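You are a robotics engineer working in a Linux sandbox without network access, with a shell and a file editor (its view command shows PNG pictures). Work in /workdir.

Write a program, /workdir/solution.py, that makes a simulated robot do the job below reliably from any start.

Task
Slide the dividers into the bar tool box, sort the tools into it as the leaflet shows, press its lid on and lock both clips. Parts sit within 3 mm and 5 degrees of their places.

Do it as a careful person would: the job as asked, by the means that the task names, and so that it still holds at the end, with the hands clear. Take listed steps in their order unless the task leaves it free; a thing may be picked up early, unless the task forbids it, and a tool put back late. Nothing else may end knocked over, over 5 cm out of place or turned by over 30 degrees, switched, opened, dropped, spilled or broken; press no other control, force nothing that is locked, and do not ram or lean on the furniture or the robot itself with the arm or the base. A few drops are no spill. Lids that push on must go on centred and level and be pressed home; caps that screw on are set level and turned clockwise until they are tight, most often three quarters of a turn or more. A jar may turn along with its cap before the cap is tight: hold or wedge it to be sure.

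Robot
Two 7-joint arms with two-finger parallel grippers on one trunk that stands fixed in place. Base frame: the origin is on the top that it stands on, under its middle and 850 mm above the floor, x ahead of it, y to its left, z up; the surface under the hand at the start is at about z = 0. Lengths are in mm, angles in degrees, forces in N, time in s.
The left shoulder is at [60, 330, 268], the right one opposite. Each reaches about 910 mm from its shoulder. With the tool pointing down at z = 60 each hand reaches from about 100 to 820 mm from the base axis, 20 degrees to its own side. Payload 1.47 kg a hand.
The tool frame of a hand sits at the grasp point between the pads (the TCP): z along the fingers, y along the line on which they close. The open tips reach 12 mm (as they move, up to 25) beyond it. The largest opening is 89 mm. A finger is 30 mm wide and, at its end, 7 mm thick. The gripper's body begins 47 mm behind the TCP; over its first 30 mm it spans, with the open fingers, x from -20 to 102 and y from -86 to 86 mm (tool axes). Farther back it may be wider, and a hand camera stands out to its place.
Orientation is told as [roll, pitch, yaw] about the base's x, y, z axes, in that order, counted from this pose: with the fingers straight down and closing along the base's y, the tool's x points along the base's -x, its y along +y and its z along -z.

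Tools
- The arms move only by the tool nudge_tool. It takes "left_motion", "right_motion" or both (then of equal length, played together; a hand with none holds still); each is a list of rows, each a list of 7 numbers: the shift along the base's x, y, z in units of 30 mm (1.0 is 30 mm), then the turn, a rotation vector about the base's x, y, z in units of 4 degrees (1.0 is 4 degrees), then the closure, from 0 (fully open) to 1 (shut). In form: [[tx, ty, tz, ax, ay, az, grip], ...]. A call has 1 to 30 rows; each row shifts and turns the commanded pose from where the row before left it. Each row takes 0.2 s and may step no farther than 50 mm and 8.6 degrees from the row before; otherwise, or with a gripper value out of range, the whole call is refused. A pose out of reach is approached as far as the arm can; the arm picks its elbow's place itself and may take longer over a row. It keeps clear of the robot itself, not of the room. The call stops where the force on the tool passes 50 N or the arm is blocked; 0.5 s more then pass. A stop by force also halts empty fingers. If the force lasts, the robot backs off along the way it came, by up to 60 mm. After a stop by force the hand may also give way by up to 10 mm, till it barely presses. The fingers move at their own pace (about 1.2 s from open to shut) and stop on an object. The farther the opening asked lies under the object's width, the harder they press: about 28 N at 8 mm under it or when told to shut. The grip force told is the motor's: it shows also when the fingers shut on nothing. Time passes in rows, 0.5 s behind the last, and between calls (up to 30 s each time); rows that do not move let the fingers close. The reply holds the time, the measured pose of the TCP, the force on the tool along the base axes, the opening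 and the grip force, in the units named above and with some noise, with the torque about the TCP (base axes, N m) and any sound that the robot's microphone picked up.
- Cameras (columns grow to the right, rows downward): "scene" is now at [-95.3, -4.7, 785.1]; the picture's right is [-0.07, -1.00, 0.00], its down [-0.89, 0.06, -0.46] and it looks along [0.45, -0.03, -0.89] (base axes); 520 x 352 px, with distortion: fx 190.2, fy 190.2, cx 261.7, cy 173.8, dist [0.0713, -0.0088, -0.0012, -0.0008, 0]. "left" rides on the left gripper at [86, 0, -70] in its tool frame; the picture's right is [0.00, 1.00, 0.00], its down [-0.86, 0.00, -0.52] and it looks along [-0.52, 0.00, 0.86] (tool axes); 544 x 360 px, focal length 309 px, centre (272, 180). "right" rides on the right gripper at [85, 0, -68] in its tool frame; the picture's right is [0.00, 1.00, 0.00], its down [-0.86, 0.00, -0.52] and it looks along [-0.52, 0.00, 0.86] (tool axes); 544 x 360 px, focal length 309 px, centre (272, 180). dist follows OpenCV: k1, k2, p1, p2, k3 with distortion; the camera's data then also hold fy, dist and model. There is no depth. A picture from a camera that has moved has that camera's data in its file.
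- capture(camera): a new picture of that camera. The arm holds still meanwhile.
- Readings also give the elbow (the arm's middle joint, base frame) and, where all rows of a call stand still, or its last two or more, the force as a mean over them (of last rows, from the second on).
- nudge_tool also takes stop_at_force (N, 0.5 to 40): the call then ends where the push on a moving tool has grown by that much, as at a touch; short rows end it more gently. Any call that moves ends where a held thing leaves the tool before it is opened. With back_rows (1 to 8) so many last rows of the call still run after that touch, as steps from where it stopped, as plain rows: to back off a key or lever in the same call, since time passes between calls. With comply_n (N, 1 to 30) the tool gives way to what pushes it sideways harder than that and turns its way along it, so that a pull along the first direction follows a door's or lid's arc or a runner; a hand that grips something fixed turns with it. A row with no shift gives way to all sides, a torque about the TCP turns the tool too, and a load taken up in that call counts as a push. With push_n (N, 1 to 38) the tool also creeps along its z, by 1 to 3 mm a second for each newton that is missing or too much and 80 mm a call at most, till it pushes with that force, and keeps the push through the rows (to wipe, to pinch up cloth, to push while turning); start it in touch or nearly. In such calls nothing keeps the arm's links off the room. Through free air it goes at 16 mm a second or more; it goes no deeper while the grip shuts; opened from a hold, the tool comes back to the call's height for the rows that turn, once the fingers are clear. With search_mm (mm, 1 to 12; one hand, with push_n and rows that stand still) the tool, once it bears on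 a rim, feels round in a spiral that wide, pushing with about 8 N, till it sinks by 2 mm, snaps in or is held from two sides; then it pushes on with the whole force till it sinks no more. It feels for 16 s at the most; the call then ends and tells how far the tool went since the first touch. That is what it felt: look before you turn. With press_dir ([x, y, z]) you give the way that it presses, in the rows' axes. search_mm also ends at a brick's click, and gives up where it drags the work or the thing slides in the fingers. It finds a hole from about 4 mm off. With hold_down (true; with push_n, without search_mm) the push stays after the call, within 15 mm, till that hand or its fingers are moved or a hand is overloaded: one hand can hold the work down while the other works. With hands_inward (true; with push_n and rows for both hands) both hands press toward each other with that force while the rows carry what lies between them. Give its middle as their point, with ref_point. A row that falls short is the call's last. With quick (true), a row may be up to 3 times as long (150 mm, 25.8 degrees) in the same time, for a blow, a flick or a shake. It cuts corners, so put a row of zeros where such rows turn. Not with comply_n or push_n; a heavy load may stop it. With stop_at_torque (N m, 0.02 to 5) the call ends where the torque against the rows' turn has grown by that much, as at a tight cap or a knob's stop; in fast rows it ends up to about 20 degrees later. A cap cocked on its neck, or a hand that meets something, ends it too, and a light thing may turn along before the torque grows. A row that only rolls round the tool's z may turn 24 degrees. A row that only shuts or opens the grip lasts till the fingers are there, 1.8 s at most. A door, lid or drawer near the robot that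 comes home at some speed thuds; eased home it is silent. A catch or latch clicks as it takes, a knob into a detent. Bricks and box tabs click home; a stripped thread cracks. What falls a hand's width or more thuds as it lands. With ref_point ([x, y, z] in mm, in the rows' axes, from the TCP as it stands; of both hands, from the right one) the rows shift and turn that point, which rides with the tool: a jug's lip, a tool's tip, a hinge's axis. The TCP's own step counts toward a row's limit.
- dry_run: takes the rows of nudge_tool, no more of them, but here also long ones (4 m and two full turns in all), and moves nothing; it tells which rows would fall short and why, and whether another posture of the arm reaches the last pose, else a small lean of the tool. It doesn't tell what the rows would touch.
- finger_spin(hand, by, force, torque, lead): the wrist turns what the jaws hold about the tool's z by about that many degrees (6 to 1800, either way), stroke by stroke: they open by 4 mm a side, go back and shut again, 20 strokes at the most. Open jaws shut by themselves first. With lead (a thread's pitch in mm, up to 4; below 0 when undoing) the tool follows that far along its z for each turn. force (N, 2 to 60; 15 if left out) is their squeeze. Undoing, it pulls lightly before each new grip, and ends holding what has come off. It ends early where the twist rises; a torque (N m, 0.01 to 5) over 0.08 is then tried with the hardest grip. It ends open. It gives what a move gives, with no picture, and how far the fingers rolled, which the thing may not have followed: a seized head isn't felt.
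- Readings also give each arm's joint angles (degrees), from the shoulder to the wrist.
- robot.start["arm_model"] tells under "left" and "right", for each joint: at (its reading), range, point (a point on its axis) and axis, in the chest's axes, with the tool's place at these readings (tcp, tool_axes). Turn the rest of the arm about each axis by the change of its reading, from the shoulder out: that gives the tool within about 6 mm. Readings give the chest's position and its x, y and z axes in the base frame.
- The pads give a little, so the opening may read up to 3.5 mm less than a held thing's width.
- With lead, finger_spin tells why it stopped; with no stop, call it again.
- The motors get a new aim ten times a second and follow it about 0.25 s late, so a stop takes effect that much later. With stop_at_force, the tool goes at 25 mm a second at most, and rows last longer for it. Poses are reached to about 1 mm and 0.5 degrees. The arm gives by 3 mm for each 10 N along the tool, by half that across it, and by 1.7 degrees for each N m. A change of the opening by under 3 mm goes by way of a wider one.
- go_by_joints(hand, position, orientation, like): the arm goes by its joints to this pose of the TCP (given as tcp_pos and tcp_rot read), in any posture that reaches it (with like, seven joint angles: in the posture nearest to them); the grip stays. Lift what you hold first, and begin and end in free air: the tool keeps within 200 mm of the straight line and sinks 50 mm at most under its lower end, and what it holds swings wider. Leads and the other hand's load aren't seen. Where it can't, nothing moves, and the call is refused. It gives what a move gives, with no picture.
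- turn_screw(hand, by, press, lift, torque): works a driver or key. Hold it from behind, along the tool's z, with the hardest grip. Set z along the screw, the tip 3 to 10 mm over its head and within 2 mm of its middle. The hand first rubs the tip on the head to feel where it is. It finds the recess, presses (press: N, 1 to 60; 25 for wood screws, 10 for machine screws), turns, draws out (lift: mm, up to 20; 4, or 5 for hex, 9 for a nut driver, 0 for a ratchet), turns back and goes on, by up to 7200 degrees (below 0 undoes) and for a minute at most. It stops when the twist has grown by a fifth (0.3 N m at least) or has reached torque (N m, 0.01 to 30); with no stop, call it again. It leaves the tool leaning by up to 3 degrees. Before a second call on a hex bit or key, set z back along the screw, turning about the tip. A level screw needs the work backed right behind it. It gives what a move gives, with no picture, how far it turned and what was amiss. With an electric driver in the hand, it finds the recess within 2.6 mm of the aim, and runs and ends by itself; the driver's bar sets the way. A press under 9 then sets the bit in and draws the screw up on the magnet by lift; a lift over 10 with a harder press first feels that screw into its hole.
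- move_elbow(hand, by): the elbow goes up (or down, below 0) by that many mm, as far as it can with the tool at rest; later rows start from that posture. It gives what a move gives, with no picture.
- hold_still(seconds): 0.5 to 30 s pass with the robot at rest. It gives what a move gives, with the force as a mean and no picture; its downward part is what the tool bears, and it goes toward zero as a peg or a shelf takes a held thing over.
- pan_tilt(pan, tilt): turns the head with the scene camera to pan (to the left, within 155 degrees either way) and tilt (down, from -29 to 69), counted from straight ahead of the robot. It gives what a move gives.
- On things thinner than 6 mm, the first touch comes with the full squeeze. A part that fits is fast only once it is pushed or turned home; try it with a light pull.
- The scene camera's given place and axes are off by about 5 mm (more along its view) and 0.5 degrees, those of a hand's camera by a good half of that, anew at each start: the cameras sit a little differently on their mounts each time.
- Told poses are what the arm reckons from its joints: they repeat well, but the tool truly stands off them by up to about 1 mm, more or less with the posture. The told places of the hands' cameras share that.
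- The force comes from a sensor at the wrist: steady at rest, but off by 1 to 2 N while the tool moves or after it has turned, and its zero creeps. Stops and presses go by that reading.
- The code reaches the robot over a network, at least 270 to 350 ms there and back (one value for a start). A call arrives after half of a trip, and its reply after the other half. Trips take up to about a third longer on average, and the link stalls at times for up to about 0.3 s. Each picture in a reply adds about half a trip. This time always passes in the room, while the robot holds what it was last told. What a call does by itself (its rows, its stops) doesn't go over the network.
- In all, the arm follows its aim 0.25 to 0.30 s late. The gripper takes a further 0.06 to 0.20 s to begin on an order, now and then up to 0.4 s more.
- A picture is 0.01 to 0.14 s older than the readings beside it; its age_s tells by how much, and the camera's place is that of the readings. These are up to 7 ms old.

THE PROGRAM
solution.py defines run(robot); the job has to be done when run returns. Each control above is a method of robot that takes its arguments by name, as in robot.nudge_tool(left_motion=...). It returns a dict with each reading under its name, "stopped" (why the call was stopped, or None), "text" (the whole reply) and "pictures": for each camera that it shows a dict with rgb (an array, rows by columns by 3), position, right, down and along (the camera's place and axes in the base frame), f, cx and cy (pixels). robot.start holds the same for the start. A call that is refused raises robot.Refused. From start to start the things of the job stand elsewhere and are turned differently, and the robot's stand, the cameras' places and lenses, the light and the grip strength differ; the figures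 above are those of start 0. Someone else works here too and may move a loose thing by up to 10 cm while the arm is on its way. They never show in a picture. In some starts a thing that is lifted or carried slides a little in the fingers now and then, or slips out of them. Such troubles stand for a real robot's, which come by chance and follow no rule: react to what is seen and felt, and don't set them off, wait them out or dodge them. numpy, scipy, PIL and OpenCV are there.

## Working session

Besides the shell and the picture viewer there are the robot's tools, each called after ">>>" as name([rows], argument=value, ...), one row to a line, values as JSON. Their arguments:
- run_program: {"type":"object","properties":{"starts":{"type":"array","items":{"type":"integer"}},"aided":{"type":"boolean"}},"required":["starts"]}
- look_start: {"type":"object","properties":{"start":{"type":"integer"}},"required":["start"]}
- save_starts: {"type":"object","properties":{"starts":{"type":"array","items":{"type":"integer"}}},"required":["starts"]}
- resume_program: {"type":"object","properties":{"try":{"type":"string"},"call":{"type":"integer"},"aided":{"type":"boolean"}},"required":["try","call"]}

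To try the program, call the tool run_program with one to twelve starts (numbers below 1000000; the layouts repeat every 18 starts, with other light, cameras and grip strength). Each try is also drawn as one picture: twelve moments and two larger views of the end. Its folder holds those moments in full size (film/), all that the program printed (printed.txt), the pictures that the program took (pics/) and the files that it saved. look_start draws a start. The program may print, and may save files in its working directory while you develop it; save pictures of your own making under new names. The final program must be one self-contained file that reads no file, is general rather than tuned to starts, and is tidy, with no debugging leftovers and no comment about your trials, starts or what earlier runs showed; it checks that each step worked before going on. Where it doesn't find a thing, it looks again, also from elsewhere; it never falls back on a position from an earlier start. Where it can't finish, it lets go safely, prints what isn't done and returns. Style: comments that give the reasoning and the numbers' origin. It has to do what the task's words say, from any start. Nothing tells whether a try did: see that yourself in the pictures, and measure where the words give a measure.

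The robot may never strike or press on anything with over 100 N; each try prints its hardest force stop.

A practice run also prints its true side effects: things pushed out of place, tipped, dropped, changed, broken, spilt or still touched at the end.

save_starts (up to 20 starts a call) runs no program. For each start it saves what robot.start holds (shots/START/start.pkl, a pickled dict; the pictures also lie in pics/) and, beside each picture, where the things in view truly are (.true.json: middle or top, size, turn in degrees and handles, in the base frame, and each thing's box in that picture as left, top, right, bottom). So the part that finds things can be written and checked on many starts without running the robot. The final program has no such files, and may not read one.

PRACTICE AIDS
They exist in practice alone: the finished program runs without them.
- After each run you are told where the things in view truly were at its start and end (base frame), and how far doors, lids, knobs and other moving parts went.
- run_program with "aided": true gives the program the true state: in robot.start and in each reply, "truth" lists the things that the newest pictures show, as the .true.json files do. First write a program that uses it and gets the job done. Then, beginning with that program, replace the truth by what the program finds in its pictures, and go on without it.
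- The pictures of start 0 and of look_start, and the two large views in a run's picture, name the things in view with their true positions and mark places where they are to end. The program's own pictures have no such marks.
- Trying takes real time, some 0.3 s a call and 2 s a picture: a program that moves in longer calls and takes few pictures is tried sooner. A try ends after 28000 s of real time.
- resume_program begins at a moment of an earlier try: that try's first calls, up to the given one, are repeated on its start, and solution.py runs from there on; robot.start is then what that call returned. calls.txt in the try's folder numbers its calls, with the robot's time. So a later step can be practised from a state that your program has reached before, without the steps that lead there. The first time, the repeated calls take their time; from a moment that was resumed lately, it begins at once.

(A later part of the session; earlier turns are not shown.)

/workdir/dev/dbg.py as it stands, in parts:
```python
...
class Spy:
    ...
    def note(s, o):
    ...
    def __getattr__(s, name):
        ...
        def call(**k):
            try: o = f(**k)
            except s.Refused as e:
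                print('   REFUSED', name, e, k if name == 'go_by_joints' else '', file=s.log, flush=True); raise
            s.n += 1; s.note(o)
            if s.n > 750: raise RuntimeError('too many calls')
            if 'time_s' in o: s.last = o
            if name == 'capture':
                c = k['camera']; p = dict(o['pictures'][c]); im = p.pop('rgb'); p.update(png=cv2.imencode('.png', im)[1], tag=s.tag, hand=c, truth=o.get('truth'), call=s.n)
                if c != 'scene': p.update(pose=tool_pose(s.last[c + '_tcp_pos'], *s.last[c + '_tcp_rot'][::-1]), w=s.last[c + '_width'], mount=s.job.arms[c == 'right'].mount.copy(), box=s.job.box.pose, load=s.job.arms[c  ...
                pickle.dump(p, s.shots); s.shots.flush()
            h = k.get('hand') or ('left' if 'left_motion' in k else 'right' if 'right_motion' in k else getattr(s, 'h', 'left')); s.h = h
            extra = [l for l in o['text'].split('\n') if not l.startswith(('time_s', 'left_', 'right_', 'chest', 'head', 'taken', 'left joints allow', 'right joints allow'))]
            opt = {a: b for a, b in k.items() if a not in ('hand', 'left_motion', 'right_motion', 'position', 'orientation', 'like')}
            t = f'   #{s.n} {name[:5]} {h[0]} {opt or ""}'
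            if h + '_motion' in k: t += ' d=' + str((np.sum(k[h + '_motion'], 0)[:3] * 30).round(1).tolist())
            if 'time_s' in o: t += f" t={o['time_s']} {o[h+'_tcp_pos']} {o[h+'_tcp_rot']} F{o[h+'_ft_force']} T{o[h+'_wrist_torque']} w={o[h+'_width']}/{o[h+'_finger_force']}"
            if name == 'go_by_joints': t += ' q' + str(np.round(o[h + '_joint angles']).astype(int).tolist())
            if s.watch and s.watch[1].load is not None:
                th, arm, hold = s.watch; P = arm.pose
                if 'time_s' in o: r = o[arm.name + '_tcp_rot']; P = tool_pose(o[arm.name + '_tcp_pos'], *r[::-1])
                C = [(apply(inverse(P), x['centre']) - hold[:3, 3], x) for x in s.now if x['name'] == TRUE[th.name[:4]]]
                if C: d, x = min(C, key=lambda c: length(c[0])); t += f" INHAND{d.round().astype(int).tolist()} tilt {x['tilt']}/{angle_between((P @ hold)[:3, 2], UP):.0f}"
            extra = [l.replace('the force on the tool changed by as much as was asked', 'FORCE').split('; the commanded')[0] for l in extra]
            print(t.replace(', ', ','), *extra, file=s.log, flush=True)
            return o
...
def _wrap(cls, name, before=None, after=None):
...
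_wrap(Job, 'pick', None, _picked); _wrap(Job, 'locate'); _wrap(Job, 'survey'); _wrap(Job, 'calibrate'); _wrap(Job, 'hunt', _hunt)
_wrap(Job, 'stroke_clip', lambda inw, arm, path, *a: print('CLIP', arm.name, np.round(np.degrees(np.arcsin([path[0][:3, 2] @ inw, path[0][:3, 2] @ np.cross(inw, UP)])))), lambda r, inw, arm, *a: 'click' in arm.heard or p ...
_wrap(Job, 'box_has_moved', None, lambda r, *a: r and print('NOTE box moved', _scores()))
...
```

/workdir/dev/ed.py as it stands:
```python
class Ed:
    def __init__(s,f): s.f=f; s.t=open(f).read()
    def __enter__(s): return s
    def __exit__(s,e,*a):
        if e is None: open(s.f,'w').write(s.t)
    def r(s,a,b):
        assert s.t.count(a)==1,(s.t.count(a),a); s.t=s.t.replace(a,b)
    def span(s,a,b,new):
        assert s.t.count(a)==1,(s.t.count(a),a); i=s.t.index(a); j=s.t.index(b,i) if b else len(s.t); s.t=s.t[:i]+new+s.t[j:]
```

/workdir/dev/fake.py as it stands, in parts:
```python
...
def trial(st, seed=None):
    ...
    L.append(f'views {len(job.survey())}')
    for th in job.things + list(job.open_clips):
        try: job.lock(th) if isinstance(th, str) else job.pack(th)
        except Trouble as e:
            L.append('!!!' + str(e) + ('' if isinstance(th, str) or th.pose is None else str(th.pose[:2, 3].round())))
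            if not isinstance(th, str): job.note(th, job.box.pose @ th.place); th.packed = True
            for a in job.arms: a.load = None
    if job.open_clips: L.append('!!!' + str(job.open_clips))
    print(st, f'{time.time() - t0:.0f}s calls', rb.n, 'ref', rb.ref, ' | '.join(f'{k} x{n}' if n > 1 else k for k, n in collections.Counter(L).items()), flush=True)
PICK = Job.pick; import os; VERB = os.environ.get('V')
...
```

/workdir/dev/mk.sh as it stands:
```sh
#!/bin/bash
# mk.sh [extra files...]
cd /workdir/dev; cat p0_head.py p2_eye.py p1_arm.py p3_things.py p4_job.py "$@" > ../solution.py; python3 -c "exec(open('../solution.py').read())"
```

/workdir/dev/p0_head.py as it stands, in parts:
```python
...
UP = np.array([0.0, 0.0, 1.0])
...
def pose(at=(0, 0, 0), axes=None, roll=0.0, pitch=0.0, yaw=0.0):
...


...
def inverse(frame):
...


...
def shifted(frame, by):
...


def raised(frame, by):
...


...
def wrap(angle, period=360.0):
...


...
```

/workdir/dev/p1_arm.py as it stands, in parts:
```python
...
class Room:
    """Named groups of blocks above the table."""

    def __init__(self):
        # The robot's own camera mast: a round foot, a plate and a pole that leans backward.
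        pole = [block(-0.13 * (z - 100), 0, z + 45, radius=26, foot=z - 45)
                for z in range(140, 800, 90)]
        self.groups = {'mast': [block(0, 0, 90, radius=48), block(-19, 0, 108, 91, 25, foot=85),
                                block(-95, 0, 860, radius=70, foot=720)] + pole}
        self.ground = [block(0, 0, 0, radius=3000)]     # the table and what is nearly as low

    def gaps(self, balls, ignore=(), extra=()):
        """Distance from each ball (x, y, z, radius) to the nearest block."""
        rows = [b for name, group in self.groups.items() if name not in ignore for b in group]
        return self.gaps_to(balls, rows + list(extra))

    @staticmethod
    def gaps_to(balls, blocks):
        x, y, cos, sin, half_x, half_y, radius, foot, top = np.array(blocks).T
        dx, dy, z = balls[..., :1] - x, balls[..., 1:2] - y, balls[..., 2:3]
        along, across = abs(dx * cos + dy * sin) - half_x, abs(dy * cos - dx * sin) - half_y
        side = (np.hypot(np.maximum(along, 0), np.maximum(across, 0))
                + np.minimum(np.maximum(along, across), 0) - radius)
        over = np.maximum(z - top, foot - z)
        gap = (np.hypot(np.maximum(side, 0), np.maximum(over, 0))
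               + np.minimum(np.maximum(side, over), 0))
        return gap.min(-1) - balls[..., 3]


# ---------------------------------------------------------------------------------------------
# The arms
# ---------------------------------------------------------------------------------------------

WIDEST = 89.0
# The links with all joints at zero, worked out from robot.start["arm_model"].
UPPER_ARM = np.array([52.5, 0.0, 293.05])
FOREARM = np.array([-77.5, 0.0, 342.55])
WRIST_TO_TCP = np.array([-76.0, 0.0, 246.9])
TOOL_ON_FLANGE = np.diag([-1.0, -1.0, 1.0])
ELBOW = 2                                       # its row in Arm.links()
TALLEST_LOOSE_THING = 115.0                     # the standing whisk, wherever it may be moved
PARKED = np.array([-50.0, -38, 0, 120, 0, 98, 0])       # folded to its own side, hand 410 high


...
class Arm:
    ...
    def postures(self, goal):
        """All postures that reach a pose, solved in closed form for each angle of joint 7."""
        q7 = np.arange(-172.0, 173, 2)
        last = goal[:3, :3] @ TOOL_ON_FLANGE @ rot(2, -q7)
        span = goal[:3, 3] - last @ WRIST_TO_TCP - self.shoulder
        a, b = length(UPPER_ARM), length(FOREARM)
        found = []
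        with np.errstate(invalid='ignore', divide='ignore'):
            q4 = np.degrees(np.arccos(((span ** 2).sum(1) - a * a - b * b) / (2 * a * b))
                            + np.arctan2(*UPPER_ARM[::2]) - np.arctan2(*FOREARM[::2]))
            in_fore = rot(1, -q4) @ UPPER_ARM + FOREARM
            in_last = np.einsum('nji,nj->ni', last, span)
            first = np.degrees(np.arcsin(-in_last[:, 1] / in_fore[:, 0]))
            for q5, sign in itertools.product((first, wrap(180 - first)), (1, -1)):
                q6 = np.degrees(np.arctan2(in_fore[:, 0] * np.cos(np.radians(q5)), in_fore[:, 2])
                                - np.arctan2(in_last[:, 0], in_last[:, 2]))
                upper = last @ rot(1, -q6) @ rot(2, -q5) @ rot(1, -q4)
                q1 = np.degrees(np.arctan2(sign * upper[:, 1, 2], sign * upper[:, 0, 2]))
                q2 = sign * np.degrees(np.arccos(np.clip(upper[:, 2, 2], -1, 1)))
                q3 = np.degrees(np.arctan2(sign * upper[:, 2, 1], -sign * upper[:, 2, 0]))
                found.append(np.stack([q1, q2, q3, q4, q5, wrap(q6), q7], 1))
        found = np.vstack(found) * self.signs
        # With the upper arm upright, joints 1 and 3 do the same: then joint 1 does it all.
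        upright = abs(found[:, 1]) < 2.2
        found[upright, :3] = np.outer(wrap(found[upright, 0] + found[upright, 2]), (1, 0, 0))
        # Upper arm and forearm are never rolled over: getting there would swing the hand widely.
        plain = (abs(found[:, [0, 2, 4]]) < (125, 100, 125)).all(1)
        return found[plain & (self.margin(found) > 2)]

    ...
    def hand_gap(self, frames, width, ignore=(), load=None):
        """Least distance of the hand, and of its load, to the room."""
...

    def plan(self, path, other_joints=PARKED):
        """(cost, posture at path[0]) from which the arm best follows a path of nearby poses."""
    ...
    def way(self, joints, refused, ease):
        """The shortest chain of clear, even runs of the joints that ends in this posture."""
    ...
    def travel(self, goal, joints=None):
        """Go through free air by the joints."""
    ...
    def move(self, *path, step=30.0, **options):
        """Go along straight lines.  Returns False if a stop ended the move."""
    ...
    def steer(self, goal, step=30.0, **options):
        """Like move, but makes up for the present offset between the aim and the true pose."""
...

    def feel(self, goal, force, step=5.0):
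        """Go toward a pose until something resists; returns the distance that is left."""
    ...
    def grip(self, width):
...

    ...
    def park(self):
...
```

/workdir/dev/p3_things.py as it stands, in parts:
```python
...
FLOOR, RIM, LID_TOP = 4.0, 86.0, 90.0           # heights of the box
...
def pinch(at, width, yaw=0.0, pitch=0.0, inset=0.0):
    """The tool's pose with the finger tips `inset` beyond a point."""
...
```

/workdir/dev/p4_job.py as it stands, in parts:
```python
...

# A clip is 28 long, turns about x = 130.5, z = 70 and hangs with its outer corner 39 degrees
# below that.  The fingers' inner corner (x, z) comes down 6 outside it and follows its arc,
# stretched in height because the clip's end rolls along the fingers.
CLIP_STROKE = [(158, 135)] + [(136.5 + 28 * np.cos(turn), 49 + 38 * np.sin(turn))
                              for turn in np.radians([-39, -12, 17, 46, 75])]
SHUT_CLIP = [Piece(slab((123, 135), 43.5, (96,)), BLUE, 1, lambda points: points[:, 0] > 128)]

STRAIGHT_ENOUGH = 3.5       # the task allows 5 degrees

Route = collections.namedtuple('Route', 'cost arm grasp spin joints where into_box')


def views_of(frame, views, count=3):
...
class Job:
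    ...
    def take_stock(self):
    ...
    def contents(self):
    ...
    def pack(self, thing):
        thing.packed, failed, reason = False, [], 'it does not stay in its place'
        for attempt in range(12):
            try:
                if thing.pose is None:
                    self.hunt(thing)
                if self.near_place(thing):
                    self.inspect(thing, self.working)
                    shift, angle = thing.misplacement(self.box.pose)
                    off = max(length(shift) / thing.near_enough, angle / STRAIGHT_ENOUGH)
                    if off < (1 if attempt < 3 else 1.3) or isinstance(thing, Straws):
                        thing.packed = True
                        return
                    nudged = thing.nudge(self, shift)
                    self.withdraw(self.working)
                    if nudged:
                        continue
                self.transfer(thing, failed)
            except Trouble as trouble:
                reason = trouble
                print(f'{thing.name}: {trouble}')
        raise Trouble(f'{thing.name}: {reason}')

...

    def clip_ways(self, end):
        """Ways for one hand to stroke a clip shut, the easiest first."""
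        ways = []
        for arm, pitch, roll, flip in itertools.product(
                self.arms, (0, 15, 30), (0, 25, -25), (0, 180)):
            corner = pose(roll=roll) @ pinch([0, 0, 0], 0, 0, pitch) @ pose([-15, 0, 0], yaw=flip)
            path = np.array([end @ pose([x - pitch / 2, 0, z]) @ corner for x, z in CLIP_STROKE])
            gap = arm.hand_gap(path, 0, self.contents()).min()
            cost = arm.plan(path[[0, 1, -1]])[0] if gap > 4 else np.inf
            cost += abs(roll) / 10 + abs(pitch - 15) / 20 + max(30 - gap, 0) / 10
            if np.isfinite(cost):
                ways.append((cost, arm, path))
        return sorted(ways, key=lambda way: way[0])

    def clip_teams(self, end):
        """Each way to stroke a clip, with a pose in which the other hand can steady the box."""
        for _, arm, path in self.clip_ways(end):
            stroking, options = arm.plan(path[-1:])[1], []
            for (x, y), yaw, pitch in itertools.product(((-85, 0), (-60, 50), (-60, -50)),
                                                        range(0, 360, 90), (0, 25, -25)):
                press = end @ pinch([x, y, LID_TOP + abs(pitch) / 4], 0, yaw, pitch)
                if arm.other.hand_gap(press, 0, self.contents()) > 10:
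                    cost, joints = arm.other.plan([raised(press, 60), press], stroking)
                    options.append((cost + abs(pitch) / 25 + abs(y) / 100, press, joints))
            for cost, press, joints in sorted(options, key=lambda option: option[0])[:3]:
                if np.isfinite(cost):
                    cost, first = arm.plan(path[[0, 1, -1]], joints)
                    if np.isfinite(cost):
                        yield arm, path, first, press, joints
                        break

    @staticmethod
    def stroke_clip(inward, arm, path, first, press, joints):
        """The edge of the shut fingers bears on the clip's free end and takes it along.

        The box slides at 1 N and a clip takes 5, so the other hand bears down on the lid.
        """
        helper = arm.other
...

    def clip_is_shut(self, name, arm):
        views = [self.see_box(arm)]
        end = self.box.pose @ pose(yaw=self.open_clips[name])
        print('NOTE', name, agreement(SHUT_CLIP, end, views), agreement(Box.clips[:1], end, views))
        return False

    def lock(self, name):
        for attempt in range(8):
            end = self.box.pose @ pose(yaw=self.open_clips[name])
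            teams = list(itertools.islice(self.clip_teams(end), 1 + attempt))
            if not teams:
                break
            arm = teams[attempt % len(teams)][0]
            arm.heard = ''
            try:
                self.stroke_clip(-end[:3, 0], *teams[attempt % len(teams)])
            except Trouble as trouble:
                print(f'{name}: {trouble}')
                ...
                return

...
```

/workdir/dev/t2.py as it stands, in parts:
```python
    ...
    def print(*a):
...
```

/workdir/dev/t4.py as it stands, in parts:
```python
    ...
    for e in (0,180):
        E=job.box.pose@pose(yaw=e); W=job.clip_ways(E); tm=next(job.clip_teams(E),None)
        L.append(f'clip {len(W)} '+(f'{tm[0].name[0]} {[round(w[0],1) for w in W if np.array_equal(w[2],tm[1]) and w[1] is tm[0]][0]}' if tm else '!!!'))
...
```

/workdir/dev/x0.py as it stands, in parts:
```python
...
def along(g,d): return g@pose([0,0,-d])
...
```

```bash
cd /workdir/dev
python3 - <<'E'
from ed import Ed
with Ed('p1_arm.py') as e:
    e.span("        # With the upper arm upright","        # Upper arm and forearm","")
    e.r('''                found.append(np.stack([q1, q2, q3, q4, q5, wrap(q6), q7], 1))
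''','''                # With the upper arm upright, joints 1 and 3 do the same: then joint 1 does it all.
                both = np.degrees(np.arctan2(upper[:, 1, 0], upper[:, 0, 0]))
                q1, q2, q3 = np.where(abs(q2) < 2.2, np.outer((1, 0, 0), both), (q1, q2, q3))
                found.append(np.stack([q1, q2, q3, q4, q5, wrap(q6), q7], 1))
''')
with Ed('p4_job.py') as e:
    e.span("    def clip_ways(","    @staticmethod\n    def stroke_clip",'''    def clip_ways(self, end):
        """(cost, arm, path) for one hand to stroke a clip shut, the easiest first."""
        ways = []
        for arm, pitch, roll, flip in itertools.product(
                self.arms, (0, 15, 30), (0, 25, -25), (0, 180)):
            corner = pose(roll=roll) @ pinch([0, 0, 0], 0, 0, pitch) @ pose([-15, 0, 0], yaw=flip)
            track = CLIP_DESCENT + [(x - pitch / 2, z + pitch / 8) for x, z in CLIP_STROKE]
            path = np.array([end @ pose([x, 0, z]) @ corner for x, z in track])
            gap = arm.hand_gap(path, 0, self.contents()).min()
            cost = arm.plan(path[[0, 1, -1]])[0] if gap > 4 else np.inf
            cost += abs(roll) / 10 + abs(pitch - 15) / 20 + max(30 - gap, 0) / 10
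            if np.isfinite(cost):
                ways.append((cost, arm, path))
        return sorted(ways, key=lambda way: way[0])

    def clip_teams(self, end):
        """Ways to stroke a clip, each with a pose in which the other hand steadies the box."""
        teams = []
        for own_cost, arm, path in self.clip_ways(end):
            if sum(team.cost < own_cost + 3 for team in teams) >= 3:
                break
            stroking, options = arm.plan(path[-1:])[1], []
            for (x, y), yaw, pitch in itertools.product(((-85, 0), (-60, 50), (-60, -50)),
                                                        range(0, 360, 90), (0, 25, -25)):
                press = end @ pinch([x, y, LID_TOP + abs(pitch) / 4], 0, yaw, pitch)
                if arm.other.hand_gap(press, 0, self.contents()) > 10:
                    cost, joints = arm.other.plan([raised(press, 60), press], stroking)
                    if np.isfinite(cost):
                        options.append((cost + abs(pitch) / 25 + abs(y) / 100, press, joints))
            for cost, press, joints in sorted(options, key=lambda option: option[0])[:3]:
                beside, first = arm.plan(path[[0, 1, -1]], joints)
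                if np.isfinite(beside):
                    teams.append(Team(own_cost + cost + beside, arm, path, first, press, joints))
                    break
        return sorted(teams, key=lambda team: team.cost)

''')
    e.span("    @staticmethod\n    def stroke_clip","    def clip_is_shut",'''    @staticmethod
    def stroke_clip(team, inward):
        """The edge of the shut fingers bears on the clip's free end and takes it along.

        The box slides at 1 N and a clip takes 5, so the other hand bears down on the lid.
        """
        arm, helper = team.arm, team.arm.other
        above, beside, *stroke = team.path
        arm.park()
        arm.grip(0)
        helper.grip(0)
        helper.travel(raised(team.press, 60), team.press_joints)
        helper.steer(raised(team.press, 10), step=15)
        helper.press(16, -UP, wait=2, hold_down=True)
        try:
            arm.travel(above, team.joints)
            if arm.feel(beside, 4) < 3:
                arm.move(shifted(stroke[0], -5 * inward), step=3)
                arm.press(5, inward, *stroke, wait=1.6)
                arm.press(11, inward)
            arm.move(shifted(arm.aim, -8 * inward), above, step=10)
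            arm.park()
        finally:
            helper.move(raised(helper.aim, 10), step=2)
            helper.move(raised(helper.aim, 60))

''')
    e.span("            teams = list(itertools.islice","            except Trouble as trouble:\n                print(f'{name}",'''            teams = self.clip_teams(end)
            if not teams:
                break
            team = teams[attempt % len(teams)]
            arm, arm.heard = team.arm, ''
            try:
                self.stroke_clip(team, -end[:3, 0])
''')
    e.span("# A clip is 28 long","SHUT_CLIP",'''# A clip is 28 long, turns about x = 130.5, z = 70 and hangs with its outer corner 39 degrees
# below that.  The fingers' inner corner (x, z) comes down outside it and then follows its arc,
# which is stretched in height because the clip's end rolls along the fingers.
CLIP_DESCENT = [(159, 125), (159, 27)]
CLIP_STROKE = [(131.5 + 28 * np.cos(turn), 49 + 38 * np.sin(turn))
               for turn in np.radians([-39, -12, 17, 46, 70])]
''')
    e.r("into_box')\n","into_box')\nTeam = collections.namedtuple('Team', 'cost arm path joints press press_joints')\n")
with Ed('dbg.py') as e:
    e.span("_wrap(Job, 'stroke_clip'","; Job.stroke_clip = static","_wrap(Job, 'stroke_clip', lambda t, inw: print('CLIP', t.arm.name, round(t.cost, 1), np.round(np.degrees(np.arcsin([t.path[0][:3, 2] @ inw, t.path[0][:3, 2] @ np.cross(inw, UP)])))), lambda r, t, *a: 'click' in t.arm.heard or print('NOTE no click'))")
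    e.r("'left joints allow', 'right joints allow'","'left joints allow', 'right joints allow', 'stops so far'")
with Ed('t4.py') as e:
    e.span("        E=job.box.pose@pose(yaw=e); W","    print(st","        E=job.box.pose@pose(yaw=e); W=job.clip_teams(E); L.append('clip '+' '.join(f'{t.arm.name[0]}{t.cost:.1f}'+str(np.degrees(np.arcsin(-t.path[0][:3,2]@E[:3,:2])).round().astype(int)) for t in W[:2]))\n")
E
cat > h2.py <<'E'

RESUME = '/workdir/runs/025_start0/state630.pkl'
def HOOK():
    cw = Job.clip_ways
    def ways(job, end):
        first = 'right clip' in job.open_clips and abs(end[:3, 0] @ job.box.pose[:3, 0] - 1) < .1
        return [w for w in cw(job, end) if abs(w[2][0][:3, 2] @ end[:3, 0]) < .05 and (abs(w[2][0][:3, 2] @ end[:3, 1]) < .1) == first]
    Job.clip_ways = ways
E
sed -i 's/for attempt in range(8):/for attempt in range(4):/' p4_job.py
(python3 t4.py 0 1 2 3 4 5 6 7 8 > /tmp/a.txt 2>&1 & python3 t4.py 9 10 11 12 13 14 15 16 17 > /tmp/b.txt 2>&1; wait; cat /tmp/a.txt /tmp/b.txt | sed -E 's/^([0-9]+ [0-9.]+ [0-9.]+).*\| clip(.*\| clip)/\1 \2/' | head -30);  python3 fake.py 0 12 | uniq | head; bash mk.sh dbg.py h2.py
```

```text
0 2.3 1.9 [333. -66.] -90 clip r3.5[0 0] r3.5[15  0] | clip l0.9[15  0] l0.9[15  0]
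1 1.6 1.3  r1.2[15  0] l1.3[15  0] | clip l10.7[0 0] l11.0[0 0]
2 1.5 1.4 [ 310. -167.] -84 clip r1.5[30  0] r1.9[15  0] | clip l1.2[15  0] l1.5[0 0]
3 2.4 1.1  r8.9[  0 -25] r9.6[  0 -25] | clip l2.9[15  0] r3.3[15  0]
4 1.9 2.6  l1.8[0 0] l2.0[0 0] | clip r2.4[0 0] r2.5[0 0]
5 2.3 1.5  r1.9[15  0] r1.9[30  0] | clip l0.6[15  0] l0.8[15  0]
6 2.1 1.0 [356. -80.] -15 clip r3.8[0 0] l4.5[0 0] | clip l0.9[15  0] r1.2[15  0]
7 2.6 1.5  r12.2[30  0] r12.4[30  0] | clip l1.5[15  0] r2.0[15  0]
8 2.2 1.3  r8.0[  0 -25] r8.2[  0 -25] | clip r0.3[15  0] r0.9[15  0]
9 1.9 1.3  l3.5[0 0] r5.6[0 0] | clip l0.7[15  0] l1.0[15  0]
10 3.5 1.1  r5.2[  0 -25] r5.3[  0 -25] | clip r5.7[0 0] r7.0[ 0 25]
11 2.7 1.8  r9.2[ 0 25] r10.3[ 0 25] | clip l3.2[0 0] l3.3[0 0]
12 2.2 1.5  r0.5[15  0] r0.9[15  0] | clip l0.4[15  0] l0.7[15  0]
13 2.0 2.2  r3.0[15 24] r3.1[15 24] | clip l1.1[0 0] l1.6[15  0]
14 2.7 1.5  r10.1[30  0] r10.5[30  0] | clip l1.3[15  0] r1.5[15  0]
15 1.8 2.2  r1.5[15  0] r1.7[15  0] | clip l1.2[0 0] l1.5[0 0]
16 1.8 1.3  l0.7[15  0] r0.7[15  0] | clip r12.4[0 0] l12.6[0 0]
17 2.4 1.9  r2.0[30  0] r2.3[15  0] | clip l0.8[15  0] l0.9[15  0]
0 13s calls 274 ref 0 views 10
12 15s calls 289 ref 0 views 10
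```

>>> resume_program(try="025_start0", call=630, aided=true)

```text
start 0: the program ran to its end; ended at 1231 s after 21 calls; force stops 0; side effects: none; picture: runs/029_start0/film.png
truly, at the start (base frame, mm): bar tool box middle [333.0, -66.0, 43.0], turned -90.0 degrees; long divider middle [345.0, 371.0, 34.0], turned 0.0 degrees; cross divider middle [420.0, 331.0, 34.0], turned 0.0 degrees; cross divider middle [270.0, 331.0, 34.0], turned 0.0 degrees; short divider middle [250.0, 291.0, 34.0], turned 0.0 degrees; sticker roll middle [270.0, 237.0, 26.0], turned -90.0 degrees; spare charger middle [511.0, 55.0, 29.0], turned 47.0 degrees; cased whisk middle [564.0, 282.0, 53.0], turned -8.0 degrees; straw bundle middle [336.0, -253.0, 15.0], turned -5.0 degrees; straw bundle middle [319.0, -290.0, 15.0], turned -5.0 degrees; small measuring cup middle [87.0, 31.0, 24.0], turned -180.0 degrees; small measuring cup middle [301.0, 447.0, 24.0], turned 71.0 degrees; small measuring cup middle [461.0, 136.0, 30.0], turned -79.0 degrees; tool box lid middle [314.0, -410.0, 24.0], turned -5.0 degrees; right lid clip middle [333.0, -204.0, 58.0], turned to 149.5 degrees (shut 0.0, open 150.0); tool box leaflet middle [666.0, -37.0, 133.0], turned -91.0 degrees
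truly, at the end (base frame, mm): bar tool box middle [344.0, -59.0, 43.0], turned -90.0 degrees; long divider middle [386.0, -58.0, 32.0], turned -90.0 degrees; cross divider middle [319.0, -18.0, 32.0], turned 0.0 degrees; cross divider middle [319.0, -99.0, 32.0], turned 0.0 degrees; short divider middle [319.0, 22.0, 32.0], turned 90.0 degrees; sticker roll middle [286.0, 24.0, 24.0], turned -163.0 degrees; spare charger middle [354.0, 20.0, 33.0], turned -91.0 degrees; cased whisk middle [316.0, -138.0, 31.0], turned -90.0 degrees; straw bundle middle [403.0, -60.0, 13.0], turned 90.0 degrees; straw bundle middle [424.0, -61.0, 13.0], turned 89.0 degrees; small measuring cup middle [318.0, -57.0, 56.0], turned -126.0 degrees; small measuring cup middle [318.0, -58.0, 42.0], turned -55.0 degrees; small measuring cup middle [319.0, -58.0, 28.0], turned -42.0 degrees; tool box lid middle [344.0, -59.0, 97.0], turned -90.0 degrees; water pitcher lid middle [616.0, 488.0, 288.0], turned -111.0 degrees; right tool tray middle [317.0, -374.0, 5.0], turned -95.0 degrees
truly, parts that move: right lid clip turns from 0 (shut) to 150 (open) degrees: 149.5 at the start, 149.5 to 150 on the way, 150 at the end; left lid clip turns from 0 (shut) to 150 (open) degrees: 150 at the start, 150 to 150 on the way, 150 at the end
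```

```bash
cd /workdir/dev; sed -i "s|s/nudge //;|s/nudge //; s/,'press_dir': \\\\[[^]]*\\\\]//;|" lg; ./lg 29 0 0 200 170 | grep -E "push_n|NOTE|CLIP|SPOT|left [0-9]|RAISE|VERD" | head -50
```

```text
SPOT box True 0.89 [343. -58. 0.] err [ 1.1 -1.4 -43. ] -0
CLIP right 2.3 [0. 0.]
#7 l {'push_n': 16,'hold_down': True} d=[0,0,0] [345.3,26.1,114.8] [-0.1,0,89.8] F[-2.7,3.8,15.7] w=0/21.7
VERDICT {'whisk': ([-2, -3, 0], 90, 0)} [150, 150]
```

```bash
cd /workdir/dev; ./lg 29 0 7 16 300 | head -20
```

```text
#7 l {'push_n': 16,'hold_down': True} d=[0,0,0] [345.3,26.1,114.8] [-0.1,0,89.8] F[-2.7,3.8,15.7] w=0/21.7
#8 go_by r [342.7,-231.4,149.8] [-0.1,-0.1,89.8] F[-0.1,-0.3,-0.1] w=0/15.2 q[15,-28,4,157,3,51,107]
#9 r {f4} d=[-0,-0.5,-98.1] [342.3,-232.3,51.6] [0.1,-0.1,89.8] F[0.1,0.1,-0.1] w=0/15
#10 r d=[0,1.3,-1.8] [342.9,-230.9,50] [0,-0.1,89.8] F[0,0.1,-0.1] w=0/15
REFUSED nudge_tool the rows must be a list of 1 to 30 entries 
#11 l d=[0,0,10] [343.5,26.9,116.8] [-0.1,-0.3,89.8] F[0,0.1,0] w=0/22.7
#12 l d=[0,0,60] [343.3,27.2,176.8] [-0.2,-0.2,89.8] F[0,0.2,0.3] w=0/22.5
Stopped: the rows must be a list of 1 to 30 entries
#13 go_by l [230.1,533.5,408.8] [0,0.2,-130] F[0.2,0.1,0] w=0/22.7 q[-49,-38,-1,120,0,98,0]
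#14 r d=[0,0,125.3] [342.2,-230.6,175.3] [-0.1,-0.1,89.8] F[0.1,0.1,-0.3] w=0/15.3
#15 go_by r [230,-533.2,409.4] [0,0.1,129.8] F[0.1,0.5,-0.1] w=0/15.2 q[-49,-38,0,120,0,98,1]
Not done: right clip, left clip.
#16 r d=[0,0,0] [230.4,-533.2,409] [0.1,0,129.8] F[0.1,0.4,-0.1] w=88.9/0.1
```

```bash
cd /workdir/dev; python3 - <<'E'
from ed import Ed
with Ed('p1_arm.py') as e:
    e.r('''for some seconds, and then on along a path."""
        rows = [[0.0] * 6 + [self.closure]] * round(5 * wait) + self.rows(path, 3.0)
''','''along a path or, with none, for some seconds."""
        rows = self.rows(path, 2.8) or [[0.0] * 6 + [self.closure]] * round(5 * wait)
''')
    e.r("wait=1.0, **options","wait=2.0, **options")
with Ed('p4_job.py') as e:
    e.r("                arm.press(5, inward, *stroke, wait=1.6)\n                arm.press(11, inward)\n","                arm.press(5, inward)\n                arm.press(5, inward, *stroke)\n                arm.press(11, inward, wait=1)\n")
    e.r("wait=2, hold","hold")
with Ed('fake.py') as e:
    e.r("        for i, r in enumerate(rows):\n","        assert len(rows) <= 30, len(rows)\n        for i, r in enumerate(rows):\n")
E
python3 fake.py 0 | uniq | tail -3;  bash mk.sh dbg.py h2.py
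```

```text
0 11s calls 276 ref 0 views 10
```

>>> resume_program(try="025_start0", call=630, aided=true)

```text
start 0: the program ran to its end; ended at 1577 s after 153 calls; force stops 0; side effects: none; picture: runs/030_start0/film.png
truly, at the start (base frame, mm): bar tool box middle [333.0, -66.0, 43.0], turned -90.0 degrees; long divider middle [345.0, 371.0, 34.0], turned 0.0 degrees; cross divider middle [420.0, 331.0, 34.0], turned 0.0 degrees; cross divider middle [270.0, 331.0, 34.0], turned 0.0 degrees; short divider middle [250.0, 291.0, 34.0], turned 0.0 degrees; sticker roll middle [270.0, 237.0, 26.0], turned -90.0 degrees; spare charger middle [511.0, 55.0, 29.0], turned 47.0 degrees; cased whisk middle [564.0, 282.0, 53.0], turned -8.0 degrees; straw bundle middle [336.0, -253.0, 15.0], turned -5.0 degrees; straw bundle middle [319.0, -290.0, 15.0], turned -5.0 degrees; small measuring cup middle [87.0, 31.0, 24.0], turned -180.0 degrees; small measuring cup middle [301.0, 447.0, 24.0], turned 71.0 degrees; small measuring cup middle [461.0, 136.0, 30.0], turned -79.0 degrees; tool box lid middle [314.0, -410.0, 24.0], turned -5.0 degrees; right lid clip middle [333.0, -204.0, 58.0], turned to 149.5 degrees (shut 0.0, open 150.0); tool box leaflet middle [666.0, -37.0, 133.0], turned -91.0 degrees
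truly, at the end (base frame, mm): bar tool box middle [354.0, -57.0, 43.0], turned -92.0 degrees; long divider middle [395.0, -57.0, 32.0], turned -92.0 degrees; cross divider middle [330.0, -15.0, 32.0], turned -1.0 degrees; cross divider middle [328.0, -97.0, 32.0], turned -1.0 degrees; short divider middle [331.0, 25.0, 32.0], turned 88.0 degrees; sticker roll middle [298.0, 27.0, 24.0], turned -165.0 degrees; spare charger middle [366.0, 21.0, 33.0], turned -92.0 degrees; cased whisk middle [324.0, -135.0, 31.0], turned -92.0 degrees; straw bundle middle [413.0, -60.0, 13.0], turned 89.0 degrees; straw bundle middle [433.0, -61.0, 13.0], turned 88.0 degrees; small measuring cup middle [328.0, -55.0, 56.0], turned -128.0 degrees; small measuring cup middle [328.0, -55.0, 42.0], turned -57.0 degrees; small measuring cup middle [328.0, -56.0, 28.0], turned -44.0 degrees; tool box lid middle [354.0, -57.0, 97.0], turned -92.0 degrees; water pitcher lid middle [616.0, 488.0, 288.0], turned -111.0 degrees; right tool tray middle [317.0, -374.0, 5.0], turned -95.0 degrees
truly, parts that move: right lid clip turns from 0 (shut) to 150 (open) degrees: 149.5 at the start, 149.5 to 150 on the way, 150 at the end; left lid clip turns from 0 (shut) to 150 (open) degrees: 150 at the start, 150 to 150 on the way, 150 at the end
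```

```bash
cd /workdir/dev; ./lg 30 0 0 200 170 | grep -E "push_n|NOTE|CLIP|SPOT|left [0-9]|RAISE|VERD|REF" | head -50
```

```text
SPOT box True 0.89 [343. -58. 0.] err [ 1.1 -1.3 -43. ] -0
CLIP right 2.3 [0. 0.]
#7 l {'push_n': 16,'hold_down': True} d=[0,0,0] [345.5,25.5,114.8] [-0.3,0.2,90.1] F[-2.6,3,15.7] w=0/21.7
#11 r {'push_n': 5} d=[0,0,0] [342.5,-225.5,49.6] [0.2,-0.1,89.8] F[0.2,-5.6,0.7] w=0/21.6
#12 r {'push_n': 5} d=[0,12.2,59.6] [341.2,-199.5,106] [0.4,0.5,89.7] F[1.2,-7.9,-0.2] w=0/22.1
#13 r {'push_n': 11} d=[0,0,0] [340.6,-198.9,106.4] [0.5,0.6,89.6] F[0.5,-11.7,-0.3] w=0/21.5
NOTE no click
SPOT box True 0.89 0.20 [344. -58. 0.] err [ 0.2 -0.5 -43. ] 0.3
NOTE right clip 0.0014895983515559774 0.9117893362348883
CLIP right 2.3 [0. 0.]
#25 l {'push_n': 16,'hold_down': True} d=[0,0,0] [346.2,26,115] [0.2,-0.1,-90.8] F[-5.2,4.6,17.4] w=0/21.5
#29 r {'push_n': 5} d=[0,0,0] [342.4,-225.1,50] [-0.1,0,-91.1] F[0.5,-7,0.7] w=0/22.4
#30 r {'push_n': 5} d=[0.1,12.2,59.6] [340.8,-199.4,106.1] [-0.3,-0.6,-91.2] F[0.5,-9.1,-4.4] w=0/22.2
#31 r {'push_n': 11} d=[0,0,0] [340.5,-199,105.7] [-0.4,-0.6,-91.2] F[0.4,-9.4,-4.3] w=0/21.9
NOTE no click
SPOT box True 0.89 0.21 [345. -59. 0.] err [ 1.1 -0.6 -43. ] -0.3
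NOTE right clip 0.0027264786741524175 0.9029600422711814
CLIP right 2.4 [0. 0.]
#43 l {'push_n': 16,'hold_down': True} d=[0,0,0] [347.9,25.5,115.1] [-0.2,0.1,88.6] F[-2.5,3.9,15.8] w=0/22
#47 r {'push_n': 5} d=[0,0,0] [341.2,-225.5,49.3] [0,-0.1,88.4] F[0.5,-7.7,1.1] w=0/22.1
#48 r {'push_n': 5} d=[0.3,12.2,59.6] [339.9,-199.8,106] [0.3,0.6,88.3] F[0.1,-9,0] w=0/22.2
#49 r {'push_n': 11} d=[0,0,0] [339.4,-199.4,105.5] [0.3,0.6,88.3] F[0.2,-9.7,0.1] w=0/22.2
NOTE no click
SPOT box True 0.89 0.19 [345. -59. 0.] err [ 0.5 -0.8 -43. ] 0.2
NOTE right clip 0.0025030715271985747 0.9085571524103301
CLIP right 2.5 [0. 0.]
#61 l {'push_n': 16,'hold_down': True} d=[0,0,0] [348.6,24.9,114.8] [0.1,-0.1,-91.9] F[-4.4,3.6,15] w=0/21.9
#65 r {'push_n': 5} d=[0,0,0] [340,-225.3,49.5] [-0.1,0.1,-91.9] F[1.3,-3.8,0.1] w=0/22
#66 r {'push_n': 5} d=[0.4,12.2,59.6] [339.4,-199.4,105.6] [-0.5,-0.5,-92.1] F[1.1,-9.5,-3.3] w=0/22
#67 r {'push_n': 11} d=[0,0,0] [339.4,-199.2,105.5] [-0.5,-0.5,-92.1] F[1,-10.1,-2.9] w=0/22.6
NOTE no click
SPOT box True 0.87 0.16 [347. -59. 0.] err [ 0.5 -1. -43. ] -0.3
NOTE right clip 0.0016590500762987668 0.9127849030873014
CLIP left 3.8 [ 0. 25.]
#81 r {'push_n': 16,'hold_down': True} d=[0,0,0] [344.9,-143.2,115.1] [0.1,-0.2,88] F[-2.9,-2.4,15.3] w=0/21.8
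#85 l {'push_n': 5} d=[0,0,0] [364,108.9,47.5] [25.2,-0.2,87.7] F[0.8,3.6,0.3] w=0/21.8
#86 l {'push_n': 5} d=[-0.5,-12.2,59.6] [362.4,83.7,104.4] [25.3,-0.6,87.8] F[0.5,9.7,-3.9] w=0/22
#87 l {'push_n': 11} d=[0,0,0] [362.9,83.2,104.5] [25.3,-0.8,87.8] F[0.8,11.2,-3.9] w=0/22
NOTE no click
SPOT box True 0.86 [348. -57. 0.] err [ -0.4 1. -43. ] -0.4
NOTE left clip 0.019964686789642947 0.9516274674960606
CLIP left 3.8 [ 0. 25.]
#99 r {'push_n': 16,'hold_down': True} d=[0,0,0] [345.1,-140.8,115.2] [-0.3,-0.1,88.3] F[-5.1,-4,16.8] w=0/22.2
#103 l {'push_n': 5} d=[0,0,0] [364.6,109.1,47.9] [25.1,-0.1,87.6] F[-0.3,4.7,1.3] w=0/21.9
#104 l {'push_n': 5} d=[-0.5,-12.2,59.6] [363,83.7,103.6] [25.3,-0.8,87.7] F[1.2,9.5,-4.1] w=0/21.7
#105 l {'push_n': 11} d=[0,0,0] [363.3,83.3,103.8] [25.3,-0.9,87.7] F[1.4,11.5,-4.1] w=0/22.6
NOTE no click
SPOT box True 0.83 [349. -57. 0.] err [ 0.2 1.3 -43. ] -0.2
NOTE left clip 0.025931813139340395 0.9511369815614966
CLIP left 5.7 [ -0. -25.]
```

```bash
cd /workdir/dev; ./lg 28 0 0 200 150 | grep -E "CLIP|heard" | tail -3; cat > h1.py <<'E'

RESUME = '/workdir/runs/025_start0/state630.pkl'
def HOOK():
    def do(job):
        job.take_stock(); L, R = job.arms; rb = job.robot
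        def state(tag):
            T = rb.capture(camera='scene')['truth'] + rb.capture(camera=arm.name)['truth']
            print('STATE', tag, {t['name'][:5]: t.get('now', (t['centre'][:2], t.get('yaw'))) for t in T if 'clip' in t['name'] or 'bar' in t['name']}, (inverse(E) @ arm.pose @ pose([0, 0, 24.7]))[:3, 3])
            return [t for t in T if t['name'] == 'bar tool box'][0]
        for arm, yaw, u0, z0 in ((R, 0, 156, 47), (L, 180, 153, 26)):
            H = arm.other; L.park(); R.park(); E = np.eye(4)
            t = state('start'); job.note(job.box, pose([*t['centre'][:2], 0], yaw=t['yaw']))
            E = job.box.pose @ pose(yaw=yaw); press = E @ pinch([-85, 0, 90], 0, 180)
            H.grip(0); H.travel(raised(press, 60)); H.steer(raised(press, 10)); H.press(16, -UP, hold_down=True)
            t = state('held'); E = pose([*t['centre'][:2], 0], yaw=t['yaw'] + yaw); U, V = E[:3, 0], E[:3, 1]
            f = lambda u, v, z: E @ pinch([u, v, z], 0, 180)
            arm.grip(0); arm.travel(f(178, -64, 135)); arm.feel(f(178, -64, z0), 4); arm.feel(f(u0, -62, z0), 4)
            arm.press(4, V, wait=4); state('side a')
            arm.move(f(u0, -64, z0), f(178, -64, z0), f(178, 64, z0), step=10); arm.feel(f(u0, 62, z0), 4)
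            arm.press(4, -V, wait=4); state('side b')
            P = [f(26 * np.cos(a), 0, 26 * np.sin(a)) for a in np.radians([-50, -30, -10, 10, 30])]
            arm.press(4, -V, *P); state('arc')
            arm.move(shifted(arm.aim, V * 8), f(180, 64, z0 + 30), f(180, 0, 58), step=10); state('off')
            arm.press(5, -U, wait=3); state('touch')
            arm.press(5, -U, *[f(28 * np.cos(a), 0, 30 * np.sin(a)) for a in np.radians([0, 25, 50, 70])]); state('stroke')
            arm.press(11, -U, wait=1); state('push')
            arm.move(shifted(arm.aim, U * 8), f(170, 0, 135), step=10); arm.park()
            H.move(raised(H.aim, 10), step=2); H.move(raised(H.aim, 60))
    Job.do = do
E
bash mk.sh dbg.py h1.py
```

```text
CLIP left [15. 0.]
CLIP left [15. 0.]
#164 l {'push_n': 5} d=[-0.9,-14.5,60.6] [371.3,99.9,106.1] [-0.1,15.3,86.5] F[0.3,2.6,-1.4] w=0/22.3 heard: click stops so far: 4, the hardest at 76 
```

>>> resume_program(try="025_start0", call=630, aided=true)

```text
start 0: the program ran to its end; ended at 1352 s after 87 calls; force stops 0; side effects: none; picture: runs/031_start0/film.png
truly, at the start (base frame, mm): bar tool box middle [333.0, -66.0, 43.0], turned -90.0 degrees; long divider middle [345.0, 371.0, 34.0], turned 0.0 degrees; cross divider middle [420.0, 331.0, 34.0], turned 0.0 degrees; cross divider middle [270.0, 331.0, 34.0], turned 0.0 degrees; short divider middle [250.0, 291.0, 34.0], turned 0.0 degrees; sticker roll middle [270.0, 237.0, 26.0], turned -90.0 degrees; spare charger middle [511.0, 55.0, 29.0], turned 47.0 degrees; cased whisk middle [564.0, 282.0, 53.0], turned -8.0 degrees; straw bundle middle [336.0, -253.0, 15.0], turned -5.0 degrees; straw bundle middle [319.0, -290.0, 15.0], turned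 -5.0 degrees; small measuring cup middle [87.0, 31.0, 24.0], turned -180.0 degrees; small measuring cup middle [301.0, 447.0, 24.0], turned 71.0 degrees; small measuring cup middle [461.0, 136.0, 30.0], turned -79.0 degrees; tool box lid middle [314.0, -410.0, 24.0], turned -5.0 degrees; right lid clip middle [333.0, -204.0, 58.0], turned to 149.5 degrees (shut 0.0, open 150.0); tool box leaflet middle [666.0, -37.0, 133.0], turned -91.0 degrees
truly, at the end (base frame, mm): bar tool box middle [347.0, -57.0, 43.0], turned -91.0 degrees; long divider middle [389.0, -57.0, 32.0], turned -91.0 degrees; cross divider middle [323.0, -16.0, 32.0], turned -1.0 degrees; cross divider middle [321.0, -97.0, 32.0], turned -1.0 degrees; short divider middle [323.0, 24.0, 32.0], turned 89.0 degrees; sticker roll middle [291.0, 26.0, 24.0], turned -164.0 degrees; spare charger middle [358.0, 22.0, 33.0], turned -91.0 degrees; cased whisk middle [318.0, -136.0, 31.0], turned -91.0 degrees; straw bundle middle [406.0, -59.0, 13.0], turned 89.0 degrees; straw bundle middle [426.0, -60.0, 13.0], turned 89.0 degrees; small measuring cup middle [321.0, -55.0, 56.0], turned -127.0 degrees; small measuring cup middle [321.0, -55.0, 42.0], turned -56.0 degrees; small measuring cup middle [322.0, -56.0, 28.0], turned -43.0 degrees; tool box lid middle [347.0, -57.0, 97.0], turned -91.0 degrees; water pitcher lid middle [616.0, 488.0, 288.0], turned -111.0 degrees; right tool tray middle [317.0, -374.0, 5.0], turned -95.0 degrees
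truly, parts that move: right lid clip turns from 0 (shut) to 150 (open) degrees: 149.5 at the start, 138.3 to 150 on the way, 149.6 at the end; left lid clip turns from 0 (shut) to 150 (open) degrees: 150 at the start, -0 to 150 on the way, -0 at the end
```

```bash
cd /workdir/dev; ./lg 31 0 0 200 170 | grep -E "push_n|STATE|left [0-9]|RAISE|VERD|REF" | sed -E 's/ d=.* F/ F/' | head -50
```

```text
STATE start {'bar t': ([342, -57], -90)} [ 230.5 -533.1 384.2]
#8 l {'push_n': 16,'hold_down': True} F[-3.3,5.2,16.7] w=0/22
STATE held {'bar t': ([343, -58], -90), 'left ': 150, 'right': 150} [ 476.2 -111.6 384.3]
#15 r {'push_n': 4} F[-3.6,-1.3,1.7] w=0/21
STATE side a {'bar t': ([345, -59], -90), 'right': 150, 'left ': 150} [156.6 -52.7 46.4]
#20 r {'push_n': 4} F[3.8,-2,-0.5] w=0/21.5
STATE side b {'bar t': ([344, -59], -90), 'right': 150, 'left ': 150} [156. 57.2 47.7]
#23 r {'push_n': 4} F[0.2,-0.2,0] w=0/21.2
STATE arc {'bar t': ([344, -60], -91), 'right': 138.3, 'left ': 150} [161.6 35.3 80.4]
STATE off {'bar t': ([344, -60], -91), 'right': 138.3, 'left ': 150} [180.4 0.8 57.6]
#29 r {'push_n': 5} F[0.2,0,0] w=0/21.3
STATE touch {'bar t': ([344, -60], -91), 'right': 149, 'left ': 150} [161.3 0.5 58.5]
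#32 r {'push_n': 5} F[1.3,-8.8,-4.5] w=0/22.3
STATE stroke {'bar t': ([344, -57], -91), 'right': 149, 'left ': 150} [141.2 -1.8 82.9]
#35 r {'push_n': 11} F[0.8,-10.8,-4] w=0/22.4
STATE push {'bar t': ([344, -57], -91), 'right': 149.1, 'left ': 150} [141. -1.6 82.4]
STATE start {'bar t': ([344, -57], -91)} [230.1 532.9 383.6]
#48 r {'push_n': 16,'hold_down': True} F[-2.9,-0.2,16.3] w=0/21.7
STATE held {'bar t': ([346, -56], -91), 'right': 149.1, 'left ': 150} [588.1 123.8 383.5]
#55 l {'push_n': 4} F[3.2,2.1,-1.6] w=0/22.7
STATE side a {'bar t': ([345, -56], -90), 'left ': 150, 'right': 149.3} [153.1 -54.3 26.2]
#60 l {'push_n': 4} F[-3.7,1.6,1] w=0/22.5
STATE side b {'bar t': ([347, -56], -91), 'left ': 150, 'right': 149.4} [152.8 55. 25.6]
#63 l {'push_n': 4} F[-2.4,8.2,0.4] w=0/22.7
STATE arc {'bar t': ([349, -57], -92), 'left ': 86.2, 'right': 149.4} [162.9 50.6 57.7]
STATE off {'bar t': ([348, -57], -91), 'left ': 87, 'right': 149.5} [175.7 -1.2 59.2]
#69 l {'push_n': 5} F[-0.8,4.5,-0.1] w=0/21.9
STATE touch {'bar t': ([348, -57], -91), 'left ': 90.1, 'right': 149.5} [168.6 -0.8 58. ]
#72 l {'push_n': 5} F[0.8,5.4,-0.8] w=0/21.7
STATE stroke {'bar t': ([348, -57], -91), 'left ': 11.4, 'right': 149.6} [156.8 -1.3 85.4]
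#75 l {'push_n': 11} F[-0.4,11.2,3] w=0/22.1 heard: click
STATE push {'bar t': ([348, -57], -91), 'left ': -0, 'right': 149.6} [152.4 -1. 87.7]
VERDICT {'whisk': ([-2, -3, 0], 90, 0)} [-0, 149.6]
```

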